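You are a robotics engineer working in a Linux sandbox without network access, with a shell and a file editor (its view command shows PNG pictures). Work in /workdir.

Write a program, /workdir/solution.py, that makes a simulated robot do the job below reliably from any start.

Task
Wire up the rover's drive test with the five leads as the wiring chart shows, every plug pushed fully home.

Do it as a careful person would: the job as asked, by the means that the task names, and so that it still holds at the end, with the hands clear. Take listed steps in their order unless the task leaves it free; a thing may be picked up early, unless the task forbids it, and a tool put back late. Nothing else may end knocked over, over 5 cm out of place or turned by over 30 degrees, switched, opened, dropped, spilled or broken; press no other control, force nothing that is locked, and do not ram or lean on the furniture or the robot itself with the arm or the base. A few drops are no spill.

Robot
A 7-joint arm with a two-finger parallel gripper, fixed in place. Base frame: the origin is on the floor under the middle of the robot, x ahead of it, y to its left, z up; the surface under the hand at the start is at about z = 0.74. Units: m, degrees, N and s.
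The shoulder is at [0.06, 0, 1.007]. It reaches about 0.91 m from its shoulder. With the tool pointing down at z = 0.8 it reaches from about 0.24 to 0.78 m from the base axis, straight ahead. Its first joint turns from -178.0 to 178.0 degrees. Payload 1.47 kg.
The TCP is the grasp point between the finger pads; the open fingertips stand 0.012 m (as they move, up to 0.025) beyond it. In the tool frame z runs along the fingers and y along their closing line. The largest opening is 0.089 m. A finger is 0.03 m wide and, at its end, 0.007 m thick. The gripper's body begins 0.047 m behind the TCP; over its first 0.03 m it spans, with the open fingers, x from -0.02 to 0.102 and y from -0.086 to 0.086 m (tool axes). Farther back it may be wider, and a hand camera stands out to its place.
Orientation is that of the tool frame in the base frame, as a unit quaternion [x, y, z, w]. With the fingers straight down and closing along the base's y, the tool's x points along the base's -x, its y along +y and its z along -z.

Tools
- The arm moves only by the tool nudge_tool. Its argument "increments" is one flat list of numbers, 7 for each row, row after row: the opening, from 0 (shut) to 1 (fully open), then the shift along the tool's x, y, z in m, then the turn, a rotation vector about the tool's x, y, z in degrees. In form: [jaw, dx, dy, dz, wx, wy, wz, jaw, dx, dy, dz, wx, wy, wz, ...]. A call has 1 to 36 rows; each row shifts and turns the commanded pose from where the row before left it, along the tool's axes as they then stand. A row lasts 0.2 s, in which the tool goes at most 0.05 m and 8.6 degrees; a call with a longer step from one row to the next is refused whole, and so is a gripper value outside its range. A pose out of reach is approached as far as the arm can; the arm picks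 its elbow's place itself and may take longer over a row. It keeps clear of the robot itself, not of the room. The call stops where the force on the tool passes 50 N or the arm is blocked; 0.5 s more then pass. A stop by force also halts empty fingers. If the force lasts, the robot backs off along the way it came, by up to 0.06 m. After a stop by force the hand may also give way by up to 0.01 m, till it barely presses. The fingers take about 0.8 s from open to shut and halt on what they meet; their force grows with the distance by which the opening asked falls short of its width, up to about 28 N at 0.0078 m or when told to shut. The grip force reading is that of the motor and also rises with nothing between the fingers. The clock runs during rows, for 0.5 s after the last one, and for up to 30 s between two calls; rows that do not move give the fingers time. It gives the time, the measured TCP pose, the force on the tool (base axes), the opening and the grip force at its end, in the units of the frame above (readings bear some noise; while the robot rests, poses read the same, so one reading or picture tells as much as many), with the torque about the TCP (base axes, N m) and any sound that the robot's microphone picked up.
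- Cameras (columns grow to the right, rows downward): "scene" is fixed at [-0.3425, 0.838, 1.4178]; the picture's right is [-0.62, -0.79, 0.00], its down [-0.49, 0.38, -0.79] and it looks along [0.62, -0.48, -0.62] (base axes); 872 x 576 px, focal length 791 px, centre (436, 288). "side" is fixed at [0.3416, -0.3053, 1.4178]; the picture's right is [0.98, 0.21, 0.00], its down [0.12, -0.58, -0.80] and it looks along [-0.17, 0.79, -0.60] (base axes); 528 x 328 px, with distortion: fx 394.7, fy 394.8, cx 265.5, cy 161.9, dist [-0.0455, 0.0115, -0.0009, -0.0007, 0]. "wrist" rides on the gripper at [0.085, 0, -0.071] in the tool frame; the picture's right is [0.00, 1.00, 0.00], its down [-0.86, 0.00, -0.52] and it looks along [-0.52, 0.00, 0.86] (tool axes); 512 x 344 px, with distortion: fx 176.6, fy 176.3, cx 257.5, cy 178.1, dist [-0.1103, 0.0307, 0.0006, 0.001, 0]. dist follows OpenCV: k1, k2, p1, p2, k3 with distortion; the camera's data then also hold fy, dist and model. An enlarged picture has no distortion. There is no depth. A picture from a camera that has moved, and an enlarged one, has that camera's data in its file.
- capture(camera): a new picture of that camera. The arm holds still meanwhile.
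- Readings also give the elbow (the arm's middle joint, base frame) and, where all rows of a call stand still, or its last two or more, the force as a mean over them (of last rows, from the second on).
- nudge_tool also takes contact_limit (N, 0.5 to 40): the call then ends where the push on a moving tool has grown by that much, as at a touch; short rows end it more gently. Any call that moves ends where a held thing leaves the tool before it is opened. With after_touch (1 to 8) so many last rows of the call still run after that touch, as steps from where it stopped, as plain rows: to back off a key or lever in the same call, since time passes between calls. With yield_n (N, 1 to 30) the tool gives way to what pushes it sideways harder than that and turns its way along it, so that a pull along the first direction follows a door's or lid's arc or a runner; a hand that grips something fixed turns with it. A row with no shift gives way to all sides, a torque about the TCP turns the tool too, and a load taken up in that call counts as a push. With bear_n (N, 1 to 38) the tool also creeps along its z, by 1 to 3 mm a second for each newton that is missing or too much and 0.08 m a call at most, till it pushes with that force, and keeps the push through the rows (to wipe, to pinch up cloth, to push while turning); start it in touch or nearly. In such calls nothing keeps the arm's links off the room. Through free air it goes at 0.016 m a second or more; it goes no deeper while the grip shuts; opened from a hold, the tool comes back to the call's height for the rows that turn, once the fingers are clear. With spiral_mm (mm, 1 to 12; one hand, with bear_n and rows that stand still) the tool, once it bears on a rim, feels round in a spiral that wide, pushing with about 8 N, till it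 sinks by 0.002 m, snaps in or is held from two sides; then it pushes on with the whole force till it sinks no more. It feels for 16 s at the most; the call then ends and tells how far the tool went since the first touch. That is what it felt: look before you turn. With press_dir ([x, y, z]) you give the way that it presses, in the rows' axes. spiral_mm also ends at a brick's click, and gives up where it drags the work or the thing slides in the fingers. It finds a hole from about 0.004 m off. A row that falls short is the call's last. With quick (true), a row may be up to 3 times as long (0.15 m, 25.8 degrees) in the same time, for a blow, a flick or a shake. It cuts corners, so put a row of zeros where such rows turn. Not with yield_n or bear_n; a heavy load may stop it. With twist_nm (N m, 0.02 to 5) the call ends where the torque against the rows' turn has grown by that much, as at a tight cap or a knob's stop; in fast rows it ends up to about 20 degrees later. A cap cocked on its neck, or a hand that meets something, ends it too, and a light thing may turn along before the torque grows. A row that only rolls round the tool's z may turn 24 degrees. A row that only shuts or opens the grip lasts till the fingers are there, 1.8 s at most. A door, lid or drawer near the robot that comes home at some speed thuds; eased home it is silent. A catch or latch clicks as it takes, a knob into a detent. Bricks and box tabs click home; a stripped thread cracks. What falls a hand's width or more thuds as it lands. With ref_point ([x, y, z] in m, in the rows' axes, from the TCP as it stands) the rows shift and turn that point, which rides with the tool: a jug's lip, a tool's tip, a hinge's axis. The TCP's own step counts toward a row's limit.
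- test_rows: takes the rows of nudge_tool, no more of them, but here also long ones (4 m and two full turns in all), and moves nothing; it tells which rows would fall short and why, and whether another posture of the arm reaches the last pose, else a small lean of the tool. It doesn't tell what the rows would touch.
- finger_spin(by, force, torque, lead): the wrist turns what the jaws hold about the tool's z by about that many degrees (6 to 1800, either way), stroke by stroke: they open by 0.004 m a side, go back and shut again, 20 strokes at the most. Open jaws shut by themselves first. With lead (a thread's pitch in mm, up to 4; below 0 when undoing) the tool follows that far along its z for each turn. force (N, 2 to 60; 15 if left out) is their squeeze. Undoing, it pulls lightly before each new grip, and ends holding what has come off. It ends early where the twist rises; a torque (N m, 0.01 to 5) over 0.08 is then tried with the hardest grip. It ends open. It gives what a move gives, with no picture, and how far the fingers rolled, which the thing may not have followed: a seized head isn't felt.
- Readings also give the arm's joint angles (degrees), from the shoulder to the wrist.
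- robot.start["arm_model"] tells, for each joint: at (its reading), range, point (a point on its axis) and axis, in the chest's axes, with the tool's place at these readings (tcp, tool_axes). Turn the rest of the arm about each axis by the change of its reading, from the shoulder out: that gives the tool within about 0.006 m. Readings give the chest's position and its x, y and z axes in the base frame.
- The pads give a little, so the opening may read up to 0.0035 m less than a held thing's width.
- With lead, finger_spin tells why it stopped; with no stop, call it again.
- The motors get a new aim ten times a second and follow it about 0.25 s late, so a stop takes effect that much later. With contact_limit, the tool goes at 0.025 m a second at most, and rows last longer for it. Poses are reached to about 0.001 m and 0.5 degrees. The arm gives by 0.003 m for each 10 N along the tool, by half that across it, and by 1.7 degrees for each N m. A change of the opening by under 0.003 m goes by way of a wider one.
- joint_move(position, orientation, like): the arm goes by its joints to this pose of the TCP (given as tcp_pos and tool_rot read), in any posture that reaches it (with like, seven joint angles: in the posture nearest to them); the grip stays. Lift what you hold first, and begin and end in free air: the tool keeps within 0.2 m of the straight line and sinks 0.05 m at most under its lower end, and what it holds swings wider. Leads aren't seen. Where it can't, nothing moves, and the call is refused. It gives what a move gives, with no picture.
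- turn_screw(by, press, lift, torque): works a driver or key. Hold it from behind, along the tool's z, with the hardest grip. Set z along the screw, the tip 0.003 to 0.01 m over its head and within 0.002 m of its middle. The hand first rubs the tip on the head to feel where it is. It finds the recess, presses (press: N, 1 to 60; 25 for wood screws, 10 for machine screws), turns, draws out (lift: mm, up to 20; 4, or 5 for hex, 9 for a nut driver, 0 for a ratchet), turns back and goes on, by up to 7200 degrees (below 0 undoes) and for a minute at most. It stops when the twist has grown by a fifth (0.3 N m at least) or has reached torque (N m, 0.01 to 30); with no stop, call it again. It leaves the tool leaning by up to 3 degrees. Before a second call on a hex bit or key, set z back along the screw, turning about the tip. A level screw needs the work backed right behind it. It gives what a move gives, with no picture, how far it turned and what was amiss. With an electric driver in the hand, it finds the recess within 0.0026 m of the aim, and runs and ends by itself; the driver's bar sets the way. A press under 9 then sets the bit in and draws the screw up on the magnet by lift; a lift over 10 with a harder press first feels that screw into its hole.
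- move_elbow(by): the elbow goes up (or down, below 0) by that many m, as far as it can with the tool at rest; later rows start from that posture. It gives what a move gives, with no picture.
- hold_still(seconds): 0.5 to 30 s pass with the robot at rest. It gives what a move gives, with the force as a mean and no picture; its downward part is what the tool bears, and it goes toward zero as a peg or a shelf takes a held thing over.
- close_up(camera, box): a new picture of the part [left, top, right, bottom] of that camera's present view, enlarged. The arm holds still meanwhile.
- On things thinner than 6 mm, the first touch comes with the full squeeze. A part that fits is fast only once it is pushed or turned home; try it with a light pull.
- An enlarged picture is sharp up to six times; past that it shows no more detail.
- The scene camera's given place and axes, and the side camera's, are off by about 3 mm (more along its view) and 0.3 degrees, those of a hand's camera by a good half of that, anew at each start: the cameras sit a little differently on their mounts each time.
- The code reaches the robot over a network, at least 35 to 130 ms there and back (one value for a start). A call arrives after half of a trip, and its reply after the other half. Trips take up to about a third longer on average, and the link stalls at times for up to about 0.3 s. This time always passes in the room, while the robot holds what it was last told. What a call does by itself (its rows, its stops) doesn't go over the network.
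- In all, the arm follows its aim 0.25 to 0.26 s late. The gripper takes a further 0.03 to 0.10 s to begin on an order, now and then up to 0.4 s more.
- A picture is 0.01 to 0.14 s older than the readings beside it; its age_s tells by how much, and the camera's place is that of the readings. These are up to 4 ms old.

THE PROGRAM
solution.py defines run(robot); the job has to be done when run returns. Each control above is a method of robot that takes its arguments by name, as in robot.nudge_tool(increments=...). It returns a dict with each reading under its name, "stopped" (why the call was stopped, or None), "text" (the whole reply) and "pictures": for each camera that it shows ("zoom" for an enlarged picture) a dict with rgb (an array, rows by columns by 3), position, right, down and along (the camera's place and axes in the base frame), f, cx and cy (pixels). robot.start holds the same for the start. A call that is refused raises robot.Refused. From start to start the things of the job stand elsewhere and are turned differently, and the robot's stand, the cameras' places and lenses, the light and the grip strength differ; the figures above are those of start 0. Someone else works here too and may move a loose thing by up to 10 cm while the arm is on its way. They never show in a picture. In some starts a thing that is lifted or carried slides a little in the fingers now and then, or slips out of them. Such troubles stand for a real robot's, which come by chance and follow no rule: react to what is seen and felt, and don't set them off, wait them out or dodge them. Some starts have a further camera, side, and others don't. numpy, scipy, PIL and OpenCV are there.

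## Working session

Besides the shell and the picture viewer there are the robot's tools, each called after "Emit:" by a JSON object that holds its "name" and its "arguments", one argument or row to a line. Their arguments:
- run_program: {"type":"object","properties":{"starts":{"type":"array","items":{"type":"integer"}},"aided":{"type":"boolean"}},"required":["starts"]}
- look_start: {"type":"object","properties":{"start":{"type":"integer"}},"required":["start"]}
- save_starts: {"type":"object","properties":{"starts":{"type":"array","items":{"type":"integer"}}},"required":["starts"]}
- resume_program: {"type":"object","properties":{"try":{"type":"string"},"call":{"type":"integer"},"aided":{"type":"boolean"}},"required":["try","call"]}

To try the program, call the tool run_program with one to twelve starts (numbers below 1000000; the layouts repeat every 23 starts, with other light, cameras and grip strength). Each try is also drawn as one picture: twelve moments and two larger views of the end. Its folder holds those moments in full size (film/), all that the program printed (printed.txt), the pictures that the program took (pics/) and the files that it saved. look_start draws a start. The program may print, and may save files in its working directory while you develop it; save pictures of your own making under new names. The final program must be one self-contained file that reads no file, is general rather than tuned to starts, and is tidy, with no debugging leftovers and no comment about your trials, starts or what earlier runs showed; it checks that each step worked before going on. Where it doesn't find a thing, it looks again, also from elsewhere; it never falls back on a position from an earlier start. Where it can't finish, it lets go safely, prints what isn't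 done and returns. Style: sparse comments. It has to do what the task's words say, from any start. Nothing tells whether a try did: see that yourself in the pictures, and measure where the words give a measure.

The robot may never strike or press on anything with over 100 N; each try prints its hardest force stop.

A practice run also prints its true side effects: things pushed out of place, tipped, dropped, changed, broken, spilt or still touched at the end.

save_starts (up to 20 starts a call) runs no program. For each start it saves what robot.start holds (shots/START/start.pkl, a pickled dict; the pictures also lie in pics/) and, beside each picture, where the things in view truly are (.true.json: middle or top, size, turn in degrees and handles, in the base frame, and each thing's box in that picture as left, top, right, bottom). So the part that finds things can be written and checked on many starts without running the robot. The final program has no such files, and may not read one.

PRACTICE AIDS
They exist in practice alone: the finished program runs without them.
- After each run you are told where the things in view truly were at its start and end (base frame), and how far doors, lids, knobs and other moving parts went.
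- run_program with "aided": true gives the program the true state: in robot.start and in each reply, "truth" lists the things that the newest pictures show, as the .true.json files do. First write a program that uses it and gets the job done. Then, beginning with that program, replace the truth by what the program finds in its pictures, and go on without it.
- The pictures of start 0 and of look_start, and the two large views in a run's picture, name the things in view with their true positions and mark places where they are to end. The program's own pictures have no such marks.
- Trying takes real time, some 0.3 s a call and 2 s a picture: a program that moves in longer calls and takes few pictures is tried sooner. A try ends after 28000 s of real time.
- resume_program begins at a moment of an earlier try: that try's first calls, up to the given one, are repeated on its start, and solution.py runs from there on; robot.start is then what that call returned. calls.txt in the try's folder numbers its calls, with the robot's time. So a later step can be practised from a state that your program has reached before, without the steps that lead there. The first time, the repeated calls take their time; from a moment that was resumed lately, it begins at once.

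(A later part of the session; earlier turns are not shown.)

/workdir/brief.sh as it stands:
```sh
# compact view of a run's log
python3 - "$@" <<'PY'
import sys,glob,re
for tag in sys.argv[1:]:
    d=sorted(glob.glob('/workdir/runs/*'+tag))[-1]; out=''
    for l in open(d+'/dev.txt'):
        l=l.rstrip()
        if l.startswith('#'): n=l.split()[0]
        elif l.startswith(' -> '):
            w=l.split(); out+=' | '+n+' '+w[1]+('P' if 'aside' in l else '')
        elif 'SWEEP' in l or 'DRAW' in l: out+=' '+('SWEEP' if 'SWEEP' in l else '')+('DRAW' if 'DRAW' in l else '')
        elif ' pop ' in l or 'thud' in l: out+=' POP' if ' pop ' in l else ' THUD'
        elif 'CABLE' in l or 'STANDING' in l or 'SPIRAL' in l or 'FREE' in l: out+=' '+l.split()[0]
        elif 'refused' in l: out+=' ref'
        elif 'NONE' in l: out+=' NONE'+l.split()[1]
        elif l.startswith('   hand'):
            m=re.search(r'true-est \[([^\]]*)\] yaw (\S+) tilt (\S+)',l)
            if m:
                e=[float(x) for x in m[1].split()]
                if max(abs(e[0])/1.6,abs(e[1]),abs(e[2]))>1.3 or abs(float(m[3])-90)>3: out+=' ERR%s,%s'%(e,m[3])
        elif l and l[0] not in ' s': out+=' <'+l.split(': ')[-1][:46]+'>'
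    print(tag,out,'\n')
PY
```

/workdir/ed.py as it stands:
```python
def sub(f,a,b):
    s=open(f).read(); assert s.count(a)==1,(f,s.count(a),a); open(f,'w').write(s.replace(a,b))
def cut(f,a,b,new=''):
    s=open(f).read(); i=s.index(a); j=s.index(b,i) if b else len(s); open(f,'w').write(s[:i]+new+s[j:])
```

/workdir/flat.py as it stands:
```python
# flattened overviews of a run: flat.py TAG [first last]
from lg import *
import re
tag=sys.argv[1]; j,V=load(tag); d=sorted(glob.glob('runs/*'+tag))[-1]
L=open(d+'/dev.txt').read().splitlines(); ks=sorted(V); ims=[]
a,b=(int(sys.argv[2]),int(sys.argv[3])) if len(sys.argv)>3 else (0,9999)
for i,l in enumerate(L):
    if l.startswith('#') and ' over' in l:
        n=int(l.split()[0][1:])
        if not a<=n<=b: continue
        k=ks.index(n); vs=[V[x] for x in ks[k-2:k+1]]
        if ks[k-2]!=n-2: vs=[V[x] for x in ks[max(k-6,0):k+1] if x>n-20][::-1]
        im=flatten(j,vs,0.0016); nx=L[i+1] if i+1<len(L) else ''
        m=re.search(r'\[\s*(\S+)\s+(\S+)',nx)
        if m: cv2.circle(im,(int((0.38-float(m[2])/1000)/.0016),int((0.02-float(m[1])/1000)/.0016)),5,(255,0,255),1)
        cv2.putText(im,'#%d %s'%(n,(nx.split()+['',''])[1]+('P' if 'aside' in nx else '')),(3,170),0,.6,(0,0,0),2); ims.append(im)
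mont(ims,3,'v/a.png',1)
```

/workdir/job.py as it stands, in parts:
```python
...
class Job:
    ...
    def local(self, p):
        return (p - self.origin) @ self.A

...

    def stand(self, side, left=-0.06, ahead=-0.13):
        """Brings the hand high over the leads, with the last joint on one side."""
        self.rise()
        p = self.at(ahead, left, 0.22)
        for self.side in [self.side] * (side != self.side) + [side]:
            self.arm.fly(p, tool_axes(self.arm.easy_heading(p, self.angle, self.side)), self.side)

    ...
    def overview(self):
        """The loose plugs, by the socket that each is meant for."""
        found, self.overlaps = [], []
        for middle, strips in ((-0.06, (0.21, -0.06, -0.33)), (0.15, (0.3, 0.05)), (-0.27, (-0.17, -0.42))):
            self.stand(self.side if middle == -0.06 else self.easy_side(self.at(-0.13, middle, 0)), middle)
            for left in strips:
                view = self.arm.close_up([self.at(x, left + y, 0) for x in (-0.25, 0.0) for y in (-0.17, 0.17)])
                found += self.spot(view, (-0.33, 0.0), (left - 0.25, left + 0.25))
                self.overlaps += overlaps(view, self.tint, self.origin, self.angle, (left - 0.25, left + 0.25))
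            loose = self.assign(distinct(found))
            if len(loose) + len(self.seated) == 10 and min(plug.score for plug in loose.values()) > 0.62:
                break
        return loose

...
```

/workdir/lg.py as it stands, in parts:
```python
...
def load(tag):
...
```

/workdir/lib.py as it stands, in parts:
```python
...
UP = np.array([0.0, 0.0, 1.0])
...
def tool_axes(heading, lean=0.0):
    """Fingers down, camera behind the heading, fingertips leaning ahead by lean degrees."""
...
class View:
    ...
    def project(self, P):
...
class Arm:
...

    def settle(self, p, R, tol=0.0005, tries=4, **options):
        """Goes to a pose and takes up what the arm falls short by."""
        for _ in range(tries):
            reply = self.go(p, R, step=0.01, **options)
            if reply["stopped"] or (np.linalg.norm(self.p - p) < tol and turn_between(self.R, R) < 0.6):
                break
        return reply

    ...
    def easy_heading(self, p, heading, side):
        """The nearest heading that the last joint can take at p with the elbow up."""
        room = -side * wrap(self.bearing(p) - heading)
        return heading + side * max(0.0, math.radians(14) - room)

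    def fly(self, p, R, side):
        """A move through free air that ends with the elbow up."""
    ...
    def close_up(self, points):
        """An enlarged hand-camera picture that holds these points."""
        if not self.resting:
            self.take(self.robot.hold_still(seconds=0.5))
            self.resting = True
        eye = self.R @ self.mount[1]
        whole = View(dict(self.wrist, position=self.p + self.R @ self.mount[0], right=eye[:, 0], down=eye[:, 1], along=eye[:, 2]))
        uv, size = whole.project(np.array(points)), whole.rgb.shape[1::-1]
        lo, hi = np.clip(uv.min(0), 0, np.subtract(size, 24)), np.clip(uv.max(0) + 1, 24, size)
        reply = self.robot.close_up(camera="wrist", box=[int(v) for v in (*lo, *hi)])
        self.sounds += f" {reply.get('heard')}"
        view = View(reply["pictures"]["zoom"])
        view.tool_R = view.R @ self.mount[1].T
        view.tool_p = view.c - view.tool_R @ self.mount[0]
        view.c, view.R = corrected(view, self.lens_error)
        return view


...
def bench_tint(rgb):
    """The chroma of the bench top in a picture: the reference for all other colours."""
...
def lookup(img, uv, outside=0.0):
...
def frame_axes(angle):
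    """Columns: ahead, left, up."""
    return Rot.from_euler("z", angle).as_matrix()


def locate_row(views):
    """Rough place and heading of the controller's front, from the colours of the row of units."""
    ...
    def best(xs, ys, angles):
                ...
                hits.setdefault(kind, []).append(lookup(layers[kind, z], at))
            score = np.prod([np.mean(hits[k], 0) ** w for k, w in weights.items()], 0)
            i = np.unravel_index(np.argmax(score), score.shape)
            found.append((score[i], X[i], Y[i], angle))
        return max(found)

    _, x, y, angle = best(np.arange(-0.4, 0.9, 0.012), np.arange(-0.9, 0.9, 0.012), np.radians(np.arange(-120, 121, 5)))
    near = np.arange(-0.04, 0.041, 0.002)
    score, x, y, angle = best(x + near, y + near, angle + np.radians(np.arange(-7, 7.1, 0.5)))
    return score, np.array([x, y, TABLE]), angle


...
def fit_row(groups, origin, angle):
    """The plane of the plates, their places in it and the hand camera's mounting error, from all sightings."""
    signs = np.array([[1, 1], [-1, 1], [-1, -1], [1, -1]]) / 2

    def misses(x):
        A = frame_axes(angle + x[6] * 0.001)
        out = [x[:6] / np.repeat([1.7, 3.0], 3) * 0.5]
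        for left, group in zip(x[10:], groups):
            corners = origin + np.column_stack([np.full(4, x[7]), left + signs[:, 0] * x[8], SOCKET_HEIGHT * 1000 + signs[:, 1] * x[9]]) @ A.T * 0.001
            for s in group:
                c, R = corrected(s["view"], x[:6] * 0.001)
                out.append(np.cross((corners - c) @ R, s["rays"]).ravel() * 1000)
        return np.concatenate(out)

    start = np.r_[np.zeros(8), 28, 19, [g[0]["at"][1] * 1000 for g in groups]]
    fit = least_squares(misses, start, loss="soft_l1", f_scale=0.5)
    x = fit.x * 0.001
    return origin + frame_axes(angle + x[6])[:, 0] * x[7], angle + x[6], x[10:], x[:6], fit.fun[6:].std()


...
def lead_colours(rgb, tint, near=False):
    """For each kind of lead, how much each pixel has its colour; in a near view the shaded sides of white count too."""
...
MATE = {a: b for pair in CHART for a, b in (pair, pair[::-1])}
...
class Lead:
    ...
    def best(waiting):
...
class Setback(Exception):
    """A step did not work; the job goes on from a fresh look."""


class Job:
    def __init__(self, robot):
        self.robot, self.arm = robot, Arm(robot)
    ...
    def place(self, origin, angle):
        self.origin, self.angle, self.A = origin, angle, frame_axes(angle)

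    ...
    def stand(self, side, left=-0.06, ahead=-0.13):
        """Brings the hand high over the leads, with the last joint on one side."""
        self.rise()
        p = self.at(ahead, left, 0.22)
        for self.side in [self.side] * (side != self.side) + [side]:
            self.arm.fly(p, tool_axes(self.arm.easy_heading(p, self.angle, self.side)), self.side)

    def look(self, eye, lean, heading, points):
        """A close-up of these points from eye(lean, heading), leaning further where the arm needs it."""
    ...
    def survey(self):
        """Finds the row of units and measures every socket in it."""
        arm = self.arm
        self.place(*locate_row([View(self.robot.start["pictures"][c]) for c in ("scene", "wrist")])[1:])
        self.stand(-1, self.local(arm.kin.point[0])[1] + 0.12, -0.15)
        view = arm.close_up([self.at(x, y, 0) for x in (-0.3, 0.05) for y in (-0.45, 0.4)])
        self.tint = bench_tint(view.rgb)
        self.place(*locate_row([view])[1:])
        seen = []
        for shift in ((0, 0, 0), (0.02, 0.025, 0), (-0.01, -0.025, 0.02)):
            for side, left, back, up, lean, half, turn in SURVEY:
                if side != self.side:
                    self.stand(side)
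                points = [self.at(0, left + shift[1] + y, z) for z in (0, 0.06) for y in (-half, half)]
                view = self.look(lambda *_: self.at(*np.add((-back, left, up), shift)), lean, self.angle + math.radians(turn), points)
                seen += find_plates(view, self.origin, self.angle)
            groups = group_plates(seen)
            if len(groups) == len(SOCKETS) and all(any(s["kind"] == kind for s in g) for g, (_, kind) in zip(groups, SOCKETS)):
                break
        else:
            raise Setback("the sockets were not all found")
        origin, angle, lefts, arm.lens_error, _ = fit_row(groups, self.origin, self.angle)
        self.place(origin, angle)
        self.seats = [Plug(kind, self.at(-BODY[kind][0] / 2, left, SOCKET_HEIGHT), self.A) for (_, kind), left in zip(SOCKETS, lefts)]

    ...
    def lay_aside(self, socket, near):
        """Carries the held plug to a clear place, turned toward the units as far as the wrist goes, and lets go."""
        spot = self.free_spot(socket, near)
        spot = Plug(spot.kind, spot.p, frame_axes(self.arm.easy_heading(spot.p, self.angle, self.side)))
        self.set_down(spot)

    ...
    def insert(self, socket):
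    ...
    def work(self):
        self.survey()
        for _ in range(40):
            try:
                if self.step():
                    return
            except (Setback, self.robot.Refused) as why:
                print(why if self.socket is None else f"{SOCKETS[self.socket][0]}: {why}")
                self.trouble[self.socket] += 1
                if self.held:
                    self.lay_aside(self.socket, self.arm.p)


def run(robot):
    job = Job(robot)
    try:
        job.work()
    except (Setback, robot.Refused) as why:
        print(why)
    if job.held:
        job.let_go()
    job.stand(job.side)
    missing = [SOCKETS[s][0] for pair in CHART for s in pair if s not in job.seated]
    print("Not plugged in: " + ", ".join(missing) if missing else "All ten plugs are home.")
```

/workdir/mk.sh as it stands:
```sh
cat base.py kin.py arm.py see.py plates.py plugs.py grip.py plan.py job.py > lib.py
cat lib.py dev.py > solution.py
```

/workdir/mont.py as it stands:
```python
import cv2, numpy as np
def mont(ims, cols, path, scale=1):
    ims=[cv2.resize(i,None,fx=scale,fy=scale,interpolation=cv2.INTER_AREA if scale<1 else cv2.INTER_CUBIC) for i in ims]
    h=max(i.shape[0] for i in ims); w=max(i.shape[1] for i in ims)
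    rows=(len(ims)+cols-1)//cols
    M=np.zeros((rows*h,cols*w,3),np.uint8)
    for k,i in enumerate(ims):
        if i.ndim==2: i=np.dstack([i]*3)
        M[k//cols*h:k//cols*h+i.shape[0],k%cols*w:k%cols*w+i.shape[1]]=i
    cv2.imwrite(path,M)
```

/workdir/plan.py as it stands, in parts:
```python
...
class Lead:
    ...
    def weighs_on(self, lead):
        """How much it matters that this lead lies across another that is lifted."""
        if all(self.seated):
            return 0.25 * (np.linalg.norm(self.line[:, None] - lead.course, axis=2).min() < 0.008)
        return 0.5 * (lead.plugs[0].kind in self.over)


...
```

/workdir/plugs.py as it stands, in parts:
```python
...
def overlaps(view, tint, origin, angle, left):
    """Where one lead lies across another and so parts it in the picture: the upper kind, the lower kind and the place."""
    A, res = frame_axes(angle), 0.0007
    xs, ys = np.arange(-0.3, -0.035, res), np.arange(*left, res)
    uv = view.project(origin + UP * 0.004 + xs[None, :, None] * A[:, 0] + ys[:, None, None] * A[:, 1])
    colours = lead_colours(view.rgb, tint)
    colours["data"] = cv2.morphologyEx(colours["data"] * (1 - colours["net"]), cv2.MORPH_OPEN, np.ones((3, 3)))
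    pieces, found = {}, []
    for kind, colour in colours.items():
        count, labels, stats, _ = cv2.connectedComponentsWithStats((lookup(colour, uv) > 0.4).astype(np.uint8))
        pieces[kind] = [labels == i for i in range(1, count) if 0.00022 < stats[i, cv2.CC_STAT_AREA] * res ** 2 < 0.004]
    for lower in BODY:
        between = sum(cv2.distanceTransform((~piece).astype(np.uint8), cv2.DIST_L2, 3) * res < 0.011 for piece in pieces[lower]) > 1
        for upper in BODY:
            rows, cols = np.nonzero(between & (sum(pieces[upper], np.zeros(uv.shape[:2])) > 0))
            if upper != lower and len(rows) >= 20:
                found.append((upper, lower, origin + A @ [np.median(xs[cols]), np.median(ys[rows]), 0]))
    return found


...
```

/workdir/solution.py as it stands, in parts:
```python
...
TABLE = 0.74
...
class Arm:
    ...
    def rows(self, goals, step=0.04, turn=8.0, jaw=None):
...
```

View /workdir/v/a.png

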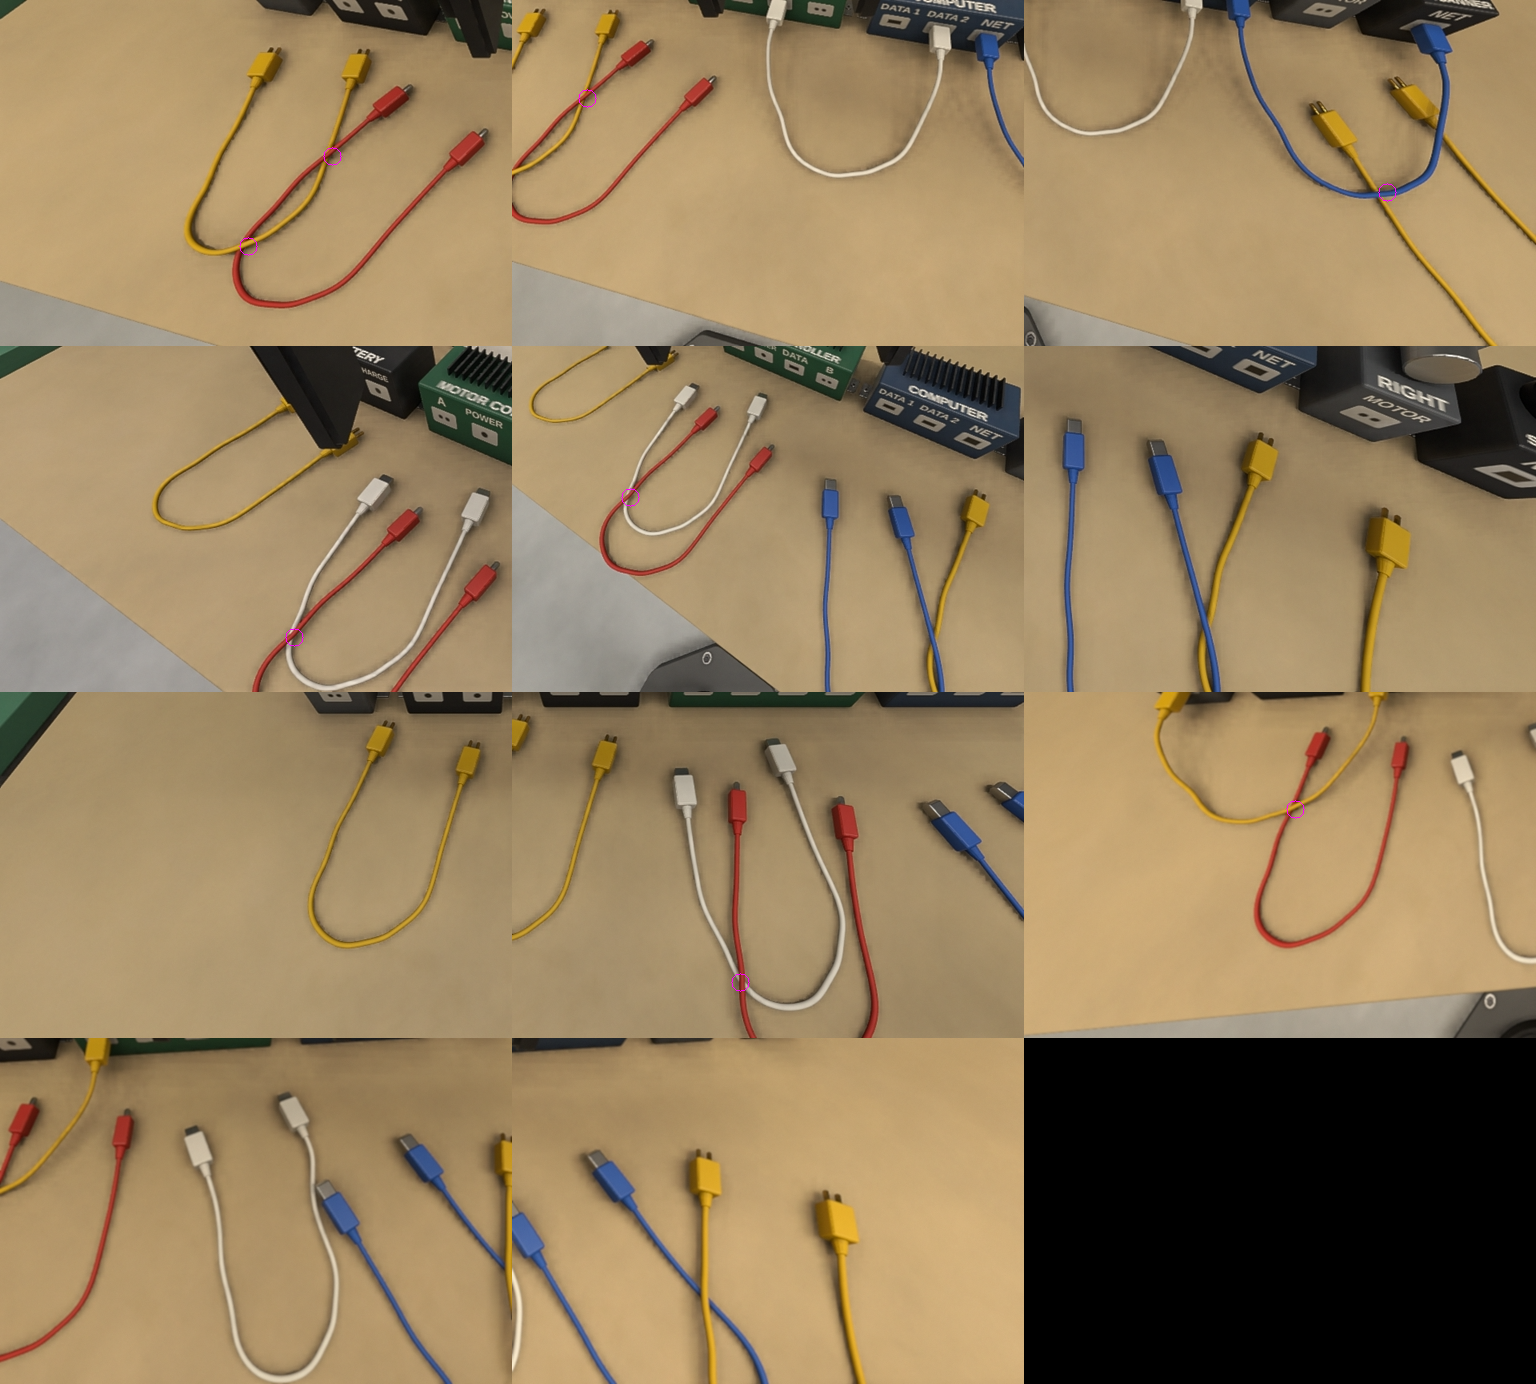

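```bash
cd /workdir && python3 - <<'E'
import pickle,glob,numpy as np
from lg import *
for d in sorted(glob.glob('runs/023*')):
    L=pickle.load(open(d+'/log.pkl','rb')); Q=L['q']; A=frame_axes(L['angle'])
    big=[(n,round(v[1][2]),round(v[3][2],2),round(v[2][2]-.74,2)) for n,v in Q.items() if abs(v[1][2])>65]
    print(d,'min elbow z %.2f'%min(v[3][2] for v in Q.values()),len(big),big[:3],big[-1:])
E
python3 - <<'E'
import sys; sys.path.insert(0,'/workdir')
import os; os.chdir('/workdir')
from lg import *
j,V=load('023_start33'); v=V[118]
A, res = j.A, 0.0007
xs, ys = np.arange(-0.3, -0.035, res), np.arange(-0.58,-0.08, res)
uv = v.project(j.origin + UP * 0.004 + xs[None, :, None] * A[:, 0] + ys[:, None, None] * A[:, 1])
c=lead_colours(v.rgb,j.tint)
for k in ('net','motor'):
    m=(lookup(c[k],uv)>0.4).astype(np.uint8); n,l,s,_=cv2.connectedComponentsWithStats(m); print(k,(s[1:,4]*res**2*1e6).round())
E
```

```text
runs/023_start30 min elbow z 1.02 6 [(359, 103, 1.05, 0.15), (360, 103, 1.05, 0.15), (362, 106, 1.04, 0.15)] [(376, 104, 1.05, 0.16)]
runs/023_start33 min elbow z 1.11 24 [(216, 143, 1.27, 0.45), (217, 126, 1.3, 0.45), (218, 126, 1.3, 0.45)] [(402, 89, 1.22, 0.14)]
runs/023_start35 min elbow z 1.12 45 [(52, -139, 1.27, 0.45), (53, -123, 1.29, 0.45), (54, -123, 1.29, 0.45)] [(489, -73, 1.23, 0.08)]
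runs/023_start39 min elbow z 1.07 17 [(55, 132, 1.28, 0.45), (56, 118, 1.27, 0.45), (57, 118, 1.27, 0.45)] [(72, 138, 1.16, 0.14)]
runs/023_start43 min elbow z 1.02 3 [(235, -87, 1.29, 0.45), (236, -130, 1.28, 0.45), (237, -130, 1.28, 0.45)] [(237, -130, 1.28, 0.45)]
runs/023_start45 min elbow z 1.05 16 [(494, -97, 1.12, 0.12), (495, -100, 1.1, 0.09), (496, -101, 1.1, 0.08)] [(510, -98, 1.12, 0.14)]
net [187. 921. 791.]
motor [1380. 1371.]
```

```bash
cd /workdir && python3 - <<'E'
from ed import *
sub('plugs.py','if 0.00022 < stats','if 0.00015 < stats')
sub('plan.py','return 0.5 * (lead.plugs[0].kind in self.over)','return 0.8 * (lead.plugs[0].kind in self.over)')
sub('job.py','for x in (-0.25, 0.0) for y in (-0.17, 0.17)','for x in (-0.27, 0.0) for y in (-0.17, 0.17)')
sub('job.py','''            if len(loose) + len(self.seated) == 10 and min(plug.score for plug in loose.values()) > 0.62:
''','''            choice = len(self.seated) in (0, 2, 4, 6)
            if not choice and len(loose) + len(self.seated) == 10 and min(plug.score for plug in loose.values()) > 0.62:
''')
sub('job.py','def stand(self, side, left=-0.06, ahead=-0.13):','def stand(self, side, left=-0.06, ahead=-0.145):')
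E
cat > stress.py <<'E'


import random
_arm_run, _arm_init = Arm.run, Job.__init__
ST = dict(drops=0)


def init(j, robot):
    _arm_init(j, robot)
    ST.update(job=j, rng=random.Random(str(robot.start["tcp_pos"]) + str(robot.start["contact_force"])))


def arm_run(arm, rows, **options):
    j, rng = ST["job"], ST["rng"]
    if j.held and len(rows) > 6 and arm.p[2] > TABLE + 0.065 and ST["drops"] < 4 and rng.random() < 0.14:
        ST["drops"] += 1
        _arm_run(arm, rows[:rng.randrange(1, len(rows))], **options)
        print("DROP at", j.local(arm.p) * 1000, "#%d" % j.robot.n)
        _arm_run(arm, [[0.35, 0, 0, 0, 0, 0, 0]] * 4)
        return _arm_run(arm, [[0, 0, 0, 0, 0, 0, 0]])
    return _arm_run(arm, rows, **options)


Job.__init__, Arm.run = init, arm_run
E
sh mk.sh; cat stress.py >> solution.py; python3 -c "import solution"
```

```text
(no output)
```

Emit:
{"name": "run_program", "arguments": {
  "starts": [31,34,37,38],
  "aided": true
}}

```text
start 31: the program ran to its end; ended at 965 s after 573 calls; force stops 0; side effects: none; picture: runs/024_start31/film.png
truly, at the start (base frame, m): yellow motor lead middle [0.115, 0.464, 0.743]; yellow motor plug middle [0.179, 0.557, 0.746], turned -58.0 degrees; yellow motor plug middle [0.226, 0.48, 0.746], turned -58.0 degrees; red power lead middle [0.27, 0.321, 0.743]; red power plug middle [0.263, 0.434, 0.746], turned -22.0 degrees; red power plug middle [0.347, 0.401, 0.746], turned -19.0 degrees; white data lead middle [0.3, 0.225, 0.744]; white data plug middle [0.352, 0.32, 0.747], turned -51.0 degrees; white data plug middle [0.408, 0.257, 0.746], turned -56.0 degrees; blue network lead middle [0.367, 0.25, 0.744]; blue network plug middle [0.428, 0.343, 0.746], turned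 -54.0 degrees; blue network plug middle [0.48, 0.271, 0.746], turned -58.0 degrees; yellow motor lead middle [0.474, 0.04, 0.743]; yellow motor plug middle [0.513, 0.145, 0.746], turned -44.0 degrees; yellow motor plug middle [0.578, 0.082, 0.746], turned -44.0 degrees
truly, at the end (base frame, m): yellow motor lead middle [0.215, 0.475, 0.758]; yellow motor plug middle [0.199, 0.616, 0.772], turned -44.0 degrees; yellow motor plug middle [0.355, 0.459, 0.772], turned -45.0 degrees; red power lead middle [0.259, 0.421, 0.756]; red power plug middle [0.263, 0.551, 0.772], turned -45.0 degrees; red power plug middle [0.387, 0.427, 0.772], turned -45.0 degrees; white data lead middle [0.414, 0.266, 0.754]; white data plug middle [0.42, 0.394, 0.772], turned -45.0 degrees; white data plug middle [0.541, 0.272, 0.771], turned -45.0 degrees; blue network lead middle [0.569, 0.111, 0.755]; blue network plug middle [0.575, 0.241, 0.772], turned -45.0 degrees; blue network plug middle [0.698, 0.118, 0.772], turned -46.0 degrees; yellow motor lead middle [0.488, 0.215, 0.761]; yellow motor plug middle [0.453, 0.362, 0.772], turned -45.0 degrees; yellow motor plug middle [0.634, 0.181, 0.772], turned -45.0 degrees; wiring chart middle [0.669, 0.543, 0.873], turned -47.0 degrees
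DROP at [-119.6 -127.6  449.5] #61
SCANNER NET: the plug slipped out of the fingers
All ten plugs are home.

start 34: the program ran to its end; ended at 1024 s after 612 calls; force stops 0; side effects: none; picture: runs/024_start34/film.png
truly, at the start (base frame, m): yellow motor lead middle [0.169, 0.499, 0.743]; yellow motor plug middle [0.21, 0.604, 0.746], turned -45.0 degrees; yellow motor plug middle [0.274, 0.54, 0.746], turned -45.0 degrees; red power lead middle [0.249, 0.389, 0.744]; red power plug middle [0.29, 0.488, 0.746], turned -53.0 degrees; red power plug middle [0.362, 0.424, 0.746], turned -48.0 degrees; white data lead middle [0.251, 0.368, 0.743]; white data plug middle [0.33, 0.449, 0.746], turned -62.0 degrees; white data plug middle [0.362, 0.366, 0.746], turned -69.0 degrees; blue network lead middle [0.411, 0.229, 0.743]; blue network plug middle [0.41, 0.343, 0.746], turned -23.0 degrees; blue network plug middle [0.493, 0.308, 0.746], turned -23.0 degrees; yellow motor lead middle [0.588, 0.075, 0.743]; yellow motor plug middle [0.624, 0.182, 0.746], turned -42.0 degrees; yellow motor plug middle [0.691, 0.121, 0.746], turned -42.0 degrees
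truly, at the end (base frame, m): yellow motor lead middle [0.251, 0.51, 0.758]; yellow motor plug middle [0.234, 0.651, 0.772], turned -44.0 degrees; yellow motor plug middle [0.39, 0.495, 0.772], turned -45.0 degrees; red power lead middle [0.294, 0.457, 0.756]; red power plug middle [0.298, 0.586, 0.773], turned -45.0 degrees; red power plug middle [0.422, 0.462, 0.772], turned -45.0 degrees; white data lead middle [0.449, 0.301, 0.755]; white data plug middle [0.455, 0.43, 0.772], turned -45.0 degrees; white data plug middle [0.577, 0.308, 0.771], turned -45.0 degrees; blue network lead middle [0.605, 0.146, 0.756]; blue network plug middle [0.611, 0.277, 0.772], turned -45.0 degrees; blue network plug middle [0.734, 0.154, 0.772], turned -45.0 degrees; yellow motor lead middle [0.524, 0.252, 0.756]; yellow motor plug middle [0.488, 0.397, 0.772], turned -45.0 degrees; yellow motor plug middle [0.669, 0.216, 0.772], turned -45.0 degrees; wiring chart middle [0.673, 0.639, 0.873], turned -51.0 degrees
DROP at [-76.3  40.9  80.3] #208
CONTROLLER POWER: the plug slipped out of the fingers
DROP at [-64.7 280.8 158.4] #291
LEFT motor: the plug slipped out of the fingers
All ten plugs are home.

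start 37: the program ran to its end; ended at 823 s after 502 calls; force stops 0; side effects: none; picture: runs/024_start37/film.png
truly, at the start (base frame, m): yellow motor lead middle [0.194, 0.471, 0.744]; yellow motor plug middle [0.236, 0.577, 0.746], turned -46.0 degrees; yellow motor plug middle [0.297, 0.511, 0.746], turned -43.0 degrees; red power lead middle [0.251, 0.44, 0.743]; red power plug middle [0.283, 0.548, 0.746], turned -40.0 degrees; red power plug middle [0.352, 0.489, 0.746], turned -41.0 degrees; white data lead middle [0.253, 0.348, 0.744]; white data plug middle [0.267, 0.457, 0.747], turned -31.0 degrees; white data plug middle [0.339, 0.417, 0.746], turned -26.0 degrees; blue network lead middle [0.373, 0.22, 0.743]; blue network plug middle [0.356, 0.332, 0.746], turned -15.0 degrees; blue network plug middle [0.443, 0.309, 0.746], turned -15.0 degrees; yellow motor lead middle [0.474, 0.107, 0.743]; yellow motor plug middle [0.531, 0.204, 0.746], turned -54.0 degrees; yellow motor plug middle [0.584, 0.132, 0.746], turned -54.0 degrees
truly, at the end (base frame, m): yellow motor lead middle [0.215, 0.547, 0.755]; yellow motor plug middle [0.198, 0.687, 0.772], turned -45.0 degrees; yellow motor plug middle [0.354, 0.53, 0.772], turned -45.0 degrees; red power lead middle [0.259, 0.492, 0.755]; red power plug middle [0.263, 0.622, 0.772], turned -45.0 degrees; red power plug middle [0.387, 0.498, 0.772], turned -45.0 degrees; white data lead middle [0.414, 0.336, 0.755]; white data plug middle [0.419, 0.465, 0.772], turned -45.0 degrees; white data plug middle [0.541, 0.343, 0.772], turned -45.0 degrees; blue network lead middle [0.568, 0.183, 0.756]; blue network plug middle [0.575, 0.312, 0.772], turned -45.0 degrees; blue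 network plug middle [0.698, 0.189, 0.772], turned -45.0 degrees; yellow motor lead middle [0.489, 0.287, 0.755]; yellow motor plug middle [0.453, 0.433, 0.772], turned -45.0 degrees; yellow motor plug middle [0.634, 0.252, 0.772], turned -45.0 degrees; wiring chart middle [0.621, 0.662, 0.873], turned -51.0 degrees
All ten plugs are home.

start 38: the program ran to its end; ended at 1085 s after 635 calls; force stops 0; side effects: none; picture: runs/024_start38/film.png
truly, at the start (base frame, m): yellow motor lead middle [0.096, 0.523, 0.742]; yellow motor plug middle [0.108, 0.635, 0.746], turned -30.0 degrees; yellow motor plug middle [0.186, 0.59, 0.746], turned -30.0 degrees; red power lead middle [0.247, 0.499, 0.743]; red power plug middle [0.281, 0.605, 0.746], turned -41.0 degrees; red power plug middle [0.349, 0.546, 0.746], turned -41.0 degrees; white data lead middle [0.307, 0.35, 0.744]; white data plug middle [0.315, 0.464, 0.746], turned -25.0 degrees; white data plug middle [0.391, 0.419, 0.746], turned -25.0 degrees; blue network lead middle [0.37, 0.292, 0.744]; blue network plug middle [0.441, 0.379, 0.747], turned -61.0 degrees; blue network plug middle [0.483, 0.3, 0.746], turned -64.0 degrees; yellow motor lead middle [0.491, 0.169, 0.743]; yellow motor plug middle [0.536, 0.272, 0.746], turned -47.0 degrees; yellow motor plug middle [0.597, 0.206, 0.746], turned -47.0 degrees
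truly, at the end (base frame, m): yellow motor lead middle [0.214, 0.618, 0.757]; yellow motor plug middle [0.199, 0.757, 0.772], turned -45.0 degrees; yellow motor plug middle [0.355, 0.601, 0.772], turned -45.0 degrees; red power lead middle [0.258, 0.563, 0.756]; red power plug middle [0.263, 0.693, 0.772], turned -45.0 degrees; red power plug middle [0.387, 0.568, 0.773], turned -45.0 degrees; white data lead middle [0.414, 0.407, 0.755]; white data plug middle [0.42, 0.535, 0.772], turned -45.0 degrees; white data plug middle [0.541, 0.414, 0.772], turned -45.0 degrees; blue network lead middle [0.569, 0.253, 0.755]; blue network plug middle [0.575, 0.383, 0.772], turned -45.0 degrees; blue network plug middle [0.698, 0.26, 0.772], turned -45.0 degrees; yellow motor lead middle [0.487, 0.357, 0.762]; yellow motor plug middle [0.452, 0.503, 0.772], turned -45.0 degrees; yellow motor plug middle [0.634, 0.322, 0.772], turned -45.0 degrees; wiring chart middle [0.67, 0.605, 0.873], turned -37.0 degrees
DROP at [-108.   284.4  129.9] #158
LEFT motor: the plug slipped out of the fingers
DROP at [ -70.3 -159.    81. ] #362
COMPUTER DATA 2: the plug slipped out of the fingers
All ten plugs are home.
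```

```bash
cd /workdir && sh brief.sh 024_start31 024_start34 024_start37 024_start38; python3 flat.py 024_start31 30 200; cp v/a.png v/b.png; python3 flat.py 024_start38 130 260;  python3 - <<'E'
import cv2,numpy as np
cv2.imwrite('v/a.png',np.vstack([cv2.imread('v/%s.png'%k) for k in 'ba']))
E
python3 t13.py 023 024 | tail -3
```

```text
024_start31  | #44 11 <DROP at [-119.6 -127.6  449.5] #61> THUD <the plug slipped out of the fingers> FREE | #87 11 DRAW ERR[0.7, -0.3, 1.0],85 SPIRAL | #134 9 | #182 8 ERR[-0.5, 0.0, -0.6],94 | #226 5 | #276 1 | #322 4 | #369 0 ERR[-1.3, -0.0, -1.0],97 SPIRAL | #419 3 | #460 10 | #509 6 <All ten plugs are home.> 

024_start34  | #44 10 | #90 6 ERR[-0.6, 0.1, -0.3],95 SPIRAL | #142 1 ERR[-1.1, 0.5, -1.1],94 | #189 4 <DROP at [-76.3  40.9  80.3] #208> <the plug slipped out of the fingers> FREE | #223 4 | #269 0 <DROP at [-64.7 280.8 158.4] #291> THUD <the plug slipped out of the fingers> FREE | #314 11 SWEEP SPIRAL | #357 9 | #404 8 | #453 5 | #495 0 DRAW SPIRAL | #543 3 <All ten plugs are home.> 

024_start37  | #44 0 | #87 3 | #134 10 | #177 6 | #222 9 | #266 11 | #311 8 | #355 5 | #390 1 | #436 4 <All ten plugs are home.> 

024_start38  | #44 1 | #91 4 | #138 0 <DROP at [-108.   284.4  129.9] #158> THUD <the plug slipped out of the fingers> FREE | #182 11 | #239 9 | #285 5 | #341 8 <DROP at [ -70.3 -159.    81. ] #362> <the plug slipped out of the fingers> FREE | #385 8 | #436 6 SWEEP ERR[-1.3, 0.4, 0.6],95 SPIRAL | #482 10 | #522 0 | #569 3 <All ten plugs are home.> 

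[1.4456e+02 9.2000e-01 7.0000e-02] 13.6
[9.672e+01 7.000e-02 7.900e-01] 27.9
[56.2   0.39  0.51] 20.1
```

View /workdir/v/a.png

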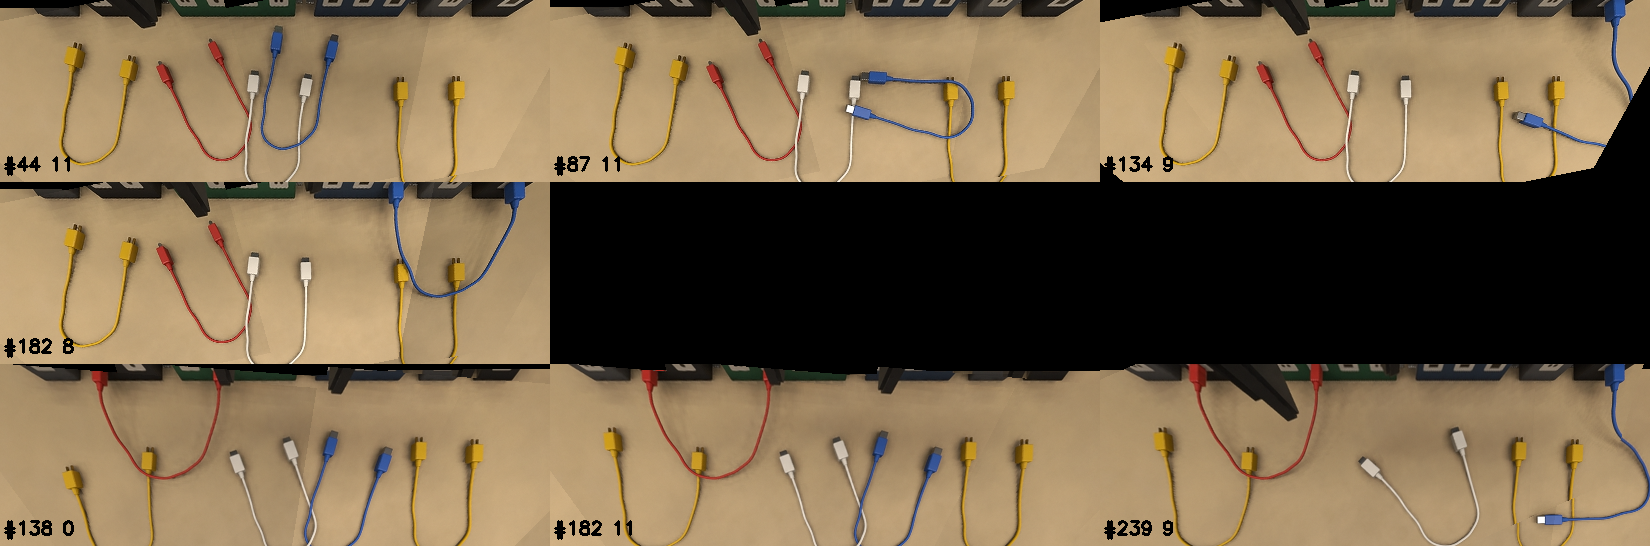

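```bash
cd /workdir && cat > t14.py <<'E'
from lg import *
import re
lay=pickle.load(open('lay.pkl','rb'))
for d in sorted(sum((glob.glob('runs/%s*'%t) for t in sys.argv[1:]),[])):
    s=int(d.split('start')[1]); o,P=lay[s%23]; A=frame_axes(math.pi/4)
    prev=[((np.array(p[1])-o)@A)[:2]*1000 for p in P]; out=[]; cur=None; first=True
    for l in open(d+'/dev.txt'):
        if l.startswith(' -> '): cur=int(l.split()[1])
        if l.startswith('#'):
            now={int(a):np.array([float(b),float(c)]) for a,b,c in re.findall(r' (\d+):\((-?\d+),(-?\d+)',l)}
            mv={k:round(min(np.linalg.norm(v-p) for p in prev)) for k,v in now.items() if cur is None or k not in (cur,MATE[cur])} if first else {k:round(np.linalg.norm(v-last[k])) for k,v in now.items() if k in last and k not in (cur,MATE[cur])}
            mv={k:v for k,v in mv.items() if v>14}
            if mv: out.append('%s(after %s)%s'%(l.split()[0],cur,mv))
            last=now; first=False
    print(d[5:],*out)
E
python3 t14.py 020 023 024
```

```text
020_start17
020_start19 #245(after 11){8: 19}
020_start3 #120(after 4){0: 47}
020_start5 #120(after 4){3: 25}
023_start30 #286(after 1){3: 32}
023_start33 #198(after 9){10: 37}
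023_start35
023_start39 #34(after None){0: 35, 3: 35, 6: 33, 10: 33, 1: 34, 4: 32, 5: 27, 8: 36, 9: 34, 11: 32}
023_start43 #269(after 11){5: 20, 8: 30} #306(after 9){10: 30}
023_start45 #39(after None){0: 25, 3: 25, 6: 27, 10: 25, 1: 25, 4: 24, 5: 24, 8: 23, 9: 26, 11: 27} #97(after 11){6: 22}
024_start31 #44(after None){0: 22, 3: 21, 6: 20, 10: 19, 1: 20, 4: 21, 5: 20, 8: 22, 9: 19, 11: 21}
024_start34
024_start37
024_start38 #44(after None){0: 23, 3: 23, 6: 24, 10: 25, 1: 24, 4: 24, 5: 23, 8: 23, 9: 23, 11: 24} #138(after 4){3: 39} #239(after 11){5: 53, 8: 110}
```

```bash
cd /workdir && python3 - <<'E'
import cv2,glob
from mont import mont
ims=[cv2.imread(glob.glob('shots/%d/**/*scene.png'%s,recursive=True)[0]) for s in (0,14)]
mont([i[60:480,0:560] for i in ims],2,'v/a.png',1.5)
E
grep -n "tool_R\|tool_p\b\|\.resting\|\.origin is\|corrected(\|turn_between\|\.relaid\|SIGNS\b" lib.py | wc -l; python3 -m pyflakes lib.py 2>/dev/null; python3 - <<'E'
import re
s=open('/workdir/lib.py').read()
for n in sorted(set(re.findall(r'def (\w+)',s))|set(re.findall(r'self\.(\w+)',s))|set(re.findall(r'^([A-Z_]+)\b',s,re.M))):
    c=len(re.findall(r'\b'+n+r'\b',s))
    if c<2: print('unused',n)
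print(max(map(len,s.splitlines())),len(s.splitlines()))
E
```

```text
21
150 1330
```

View /workdir/v/a.png

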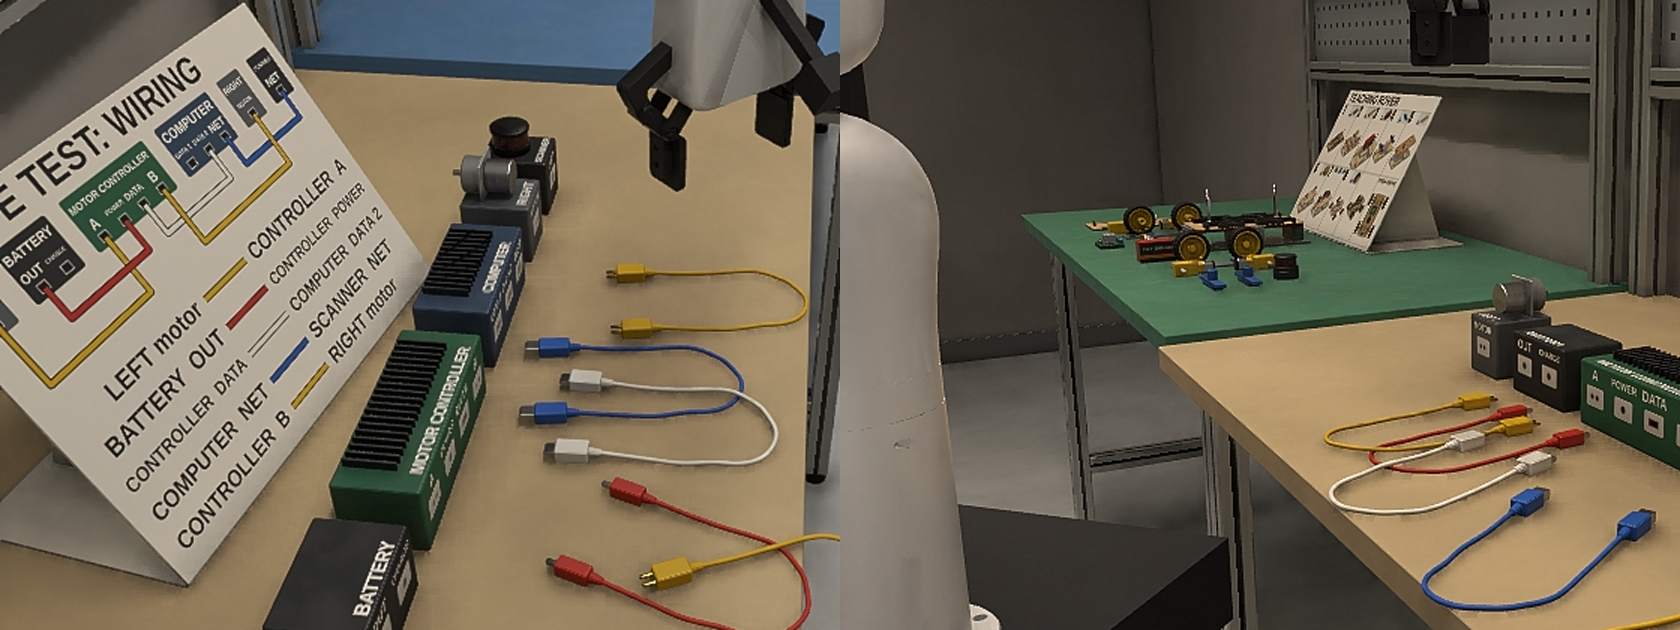

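```bash
cd /workdir && grep -n "tool_R\|tool_p\b" lib.py; python3 - <<'E'
from ed import *
s=open('base.py').read()
open('base.py','w').write('''"""Wires up the rover's drive test: each lead is lifted clear by one plug and seated, then its other plug follows."""
'''+s)
sub('arm.py','''        view.tool_R = view.R @ self.mount[1].T
        view.tool_p = view.c - view.tool_R @ self.mount[0]
''','')
sub('arm.py','''def settle(self, p, R, tol=0.0005, tries=4, **options):
        """Goes to a pose and takes up what the arm falls short by."""
        for _ in range(tries):''','''def settle(self, p, R, **options):
        """Goes to a pose and takes up what the arm falls short by."""
        for _ in range(4):''')
sub('arm.py','np.linalg.norm(self.p - p) < tol','np.linalg.norm(self.p - p) < 0.0005')
sub('see.py','''    score, x, y, angle = best(x + near''','''    _, x, y, angle = best(x + near''')
sub('see.py','return score, np.array([x, y, TABLE]), angle','return np.array([x, y, TABLE]), angle')
sub('plates.py',', x[10:], x[:6], fit.fun[6:].std()',', x[10:], x[:6]')
sub('plates.py','''    fit = least_squares(misses, start, loss="soft_l1", f_scale=0.5)
    x = fit.x * 0.001''','''    x = least_squares(misses, start, loss="soft_l1", f_scale=0.5).x * 0.001''')
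sub('job.py','''for c in ("scene", "wrist")])[1:])''','''for c in ("scene", "wrist")]))''')
sub('job.py','''        self.tint = bench_tint(view.rgb)
        self.place(*locate_row([view])[1:])''','''        self.tint = bench_tint(view.rgb)
        if self.tint is None:
            raise Setback("the bench is not in sight")
        self.place(*locate_row([view]))''')
sub('job.py','arm.lens_error, _ = fit_row','arm.lens_error = fit_row')
sub('job.py','''        for self.side in [self.side] * (side != self.side) + [side]:
            self.arm.fly(p, tool_axes(self.arm.easy_heading(p, self.angle, self.side)), self.side)
''','''        for each in (side,) if side == self.side else (self.side, side):
            self.arm.fly(p, tool_axes(self.arm.easy_heading(p, self.angle, each)), each)
        self.side = side
''')
sub('job.py','''    """A step did not work; the job goes on from a fresh look."""
''','''    """A step did not work; the job goes on from a fresh look."""


FAULTS = (Setback, ValueError, IndexError, cv2.error)
''')
sub('job.py','except (Setback, self.robot.Refused) as why:','except (*FAULTS, self.robot.Refused) as why:')
sub('job.py','except (Setback, robot.Refused) as why:','except (*FAULTS, robot.Refused) as why:')
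sub('job.py','''                    self.lay_aside(self.socket, self.arm.p)
''','''                    self.lay_aside(self.socket, self.arm.p)
                if self.trouble[None] > 3:
                    return
''')
sub('job.py','''            choice = len(self.seated) in (0, 2, 4, 6)
            if not choice and''','''            several_waiting = len(self.seated) in (0, 2, 4, 6)
            if not several_waiting and''')
E
sh mk.sh; cp lib.py solution.py; python3 -c "import solution"; sed -n '/^class Job/,$p' solution.py | sed -n '1,100p'; grep -n "#" solution.py
```

```text
192:        view.tool_R = view.R @ self.mount[1].T
193:        view.tool_p = view.c - view.tool_R @ self.mount[0]
class Job:
    def __init__(self, robot):
        self.robot, self.arm = robot, Arm(robot)
        self.side, self.held, self.socket = -1, None, None
        self.seated, self.unsure, self.landed, self.leads = set(), set(), [], {}
        self.trouble, self.relaid = collections.Counter(), collections.Counter()

    def place(self, origin, angle):
        self.origin, self.angle, self.A = origin, angle, frame_axes(angle)

    def at(self, ahead, left, up):
        return self.origin + self.A @ [ahead, left, up]

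    def local(self, p):
        return (p - self.origin) @ self.A

    def rise(self):
        arm = self.arm
        if arm.p[2] < TABLE + 0.11:
            arm.go([*arm.p[:2], TABLE + 0.14], step=0.02)

    def stand(self, side, left=-0.06, ahead=-0.145):
        """Brings the hand high over the leads, with the last joint on one side."""
        self.rise()
        p = self.at(ahead, left, 0.22)
        for each in (side,) if side == self.side else (self.side, side):
            self.arm.fly(p, tool_axes(self.arm.easy_heading(p, self.angle, each)), each)
        self.side = side

    def look(self, eye, lean, heading, points):
        """A close-up of these points from eye(lean, heading), leaning further where the arm needs it."""
        arm = self.arm
        for lean in range(lean, 33, 4):
            for _ in range(3):
                heading = arm.easy_heading(eye(lean, heading) - tool_axes(heading, lean) @ arm.mount[0], heading, self.side)
            R = tool_axes(heading, lean)
            p = eye(lean, heading) - R @ arm.mount[0]
            if arm.reaches(p, R, self.side):
                break
        self.rise()
        arm.fly(p, R, self.side)
        return arm.close_up(points)

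    def look_down(self, target, across, heading, size):
        def eye(lean, heading):
            return target + frame_axes(heading) @ [-0.2 * math.tan(math.radians(lean + 4)), across, 0.2]
        return self.look(eye, 8, heading, target + SIGNS * [size, size, 0.005])

    def easy_side(self, p):
        return -1 if wrap(self.arm.bearing(p) - self.angle) > 0 else 1

    def survey(self):
        """Finds the row of units and measures every socket in it."""
        arm = self.arm
        self.place(*locate_row([View(self.robot.start["pictures"][c]) for c in ("scene", "wrist")]))
        self.stand(-1, self.local(arm.kin.point[0])[1] + 0.12, -0.15)
        view = arm.close_up([self.at(x, y, 0) for x in (-0.3, 0.05) for y in (-0.45, 0.4)])
        self.tint = bench_tint(view.rgb)
        if self.tint is None:
            raise Setback("the bench is not in sight")
        self.place(*locate_row([view]))
        seen = []
        for shift in ((0, 0, 0), (0.02, 0.025, 0), (-0.01, -0.025, 0.02)):
            for side, left, back, up, lean, half, turn in SURVEY:
                if side != self.side:
                    self.stand(side)
                points = [self.at(0, left + shift[1] + y, z) for z in (0, 0.06) for y in (-half, half)]
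                view = self.look(lambda *_: self.at(*np.add((-back, left, up), shift)), lean, self.angle + math.radians(turn), points)
                seen += find_plates(view, self.origin, self.angle)
            groups = group_plates(seen)
            if len(groups) == len(SOCKETS) and all(any(s["kind"] == kind for s in g) for g, (_, kind) in zip(groups, SOCKETS)):
                break
        else:
            raise Setback("the sockets were not all found")
        origin, angle, lefts, arm.lens_error = fit_row(groups, self.origin, self.angle)
        self.place(origin, angle)
        self.seats = [Plug(kind, self.at(-BODY[kind][0] / 2, left, SOCKET_HEIGHT), self.A) for (_, kind), left in zip(SOCKETS, lefts)]

    def spot(self, view, ahead, left, kinds=BODY):
        return spot_plugs(view, self.tint, self.origin, self.angle, ahead, left, kinds, [self.seats[s] for s in self.seated])

    def overview(self):
        """The loose plugs, by the socket that each is meant for."""
        found, self.overlaps = [], []
        for middle, strips in ((-0.06, (0.21, -0.06, -0.33)), (0.15, (0.3, 0.05)), (-0.27, (-0.17, -0.42))):
            self.stand(self.side if middle == -0.06 else self.easy_side(self.at(-0.13, middle, 0)), middle)
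            for left in strips:
                view = self.arm.close_up([self.at(x, left + y, 0) for x in (-0.27, 0.0) for y in (-0.17, 0.17)])
                found += self.spot(view, (-0.33, 0.0), (left - 0.25, left + 0.25))
                self.overlaps += overlaps(view, self.tint, self.origin, self.angle, (left - 0.25, left + 0.25))
            loose = self.assign(distinct(found))
            several_waiting = len(self.seated) in (0, 2, 4, 6)
            if not several_waiting and len(loose) + len(self.seated) == 10 and min(plug.score for plug in loose.values()) > 0.62:
                break
        return loose

    def assign(self, found):
        """Gives each lead's plugs, from left to right, to its free sockets; the two yellow leads lie at opposite sides."""
        loose = {}
        for kind in BODY:
363:# Plug axes: x toward the tip, y across the width, origin in the middle of the body.
606:# Half the hand's width beyond its opening, by the height over the fingertips.
808:# Views of the sockets: side of the last joint, the camera's place (left, back, up), lean, half width, turn.
```

```bash
cd /workdir && cp solution.py final_v1.py && md5sum solution.py
```

```text
0921249f9c5dab78f61fd5a8e642b7e5  solution.py
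```

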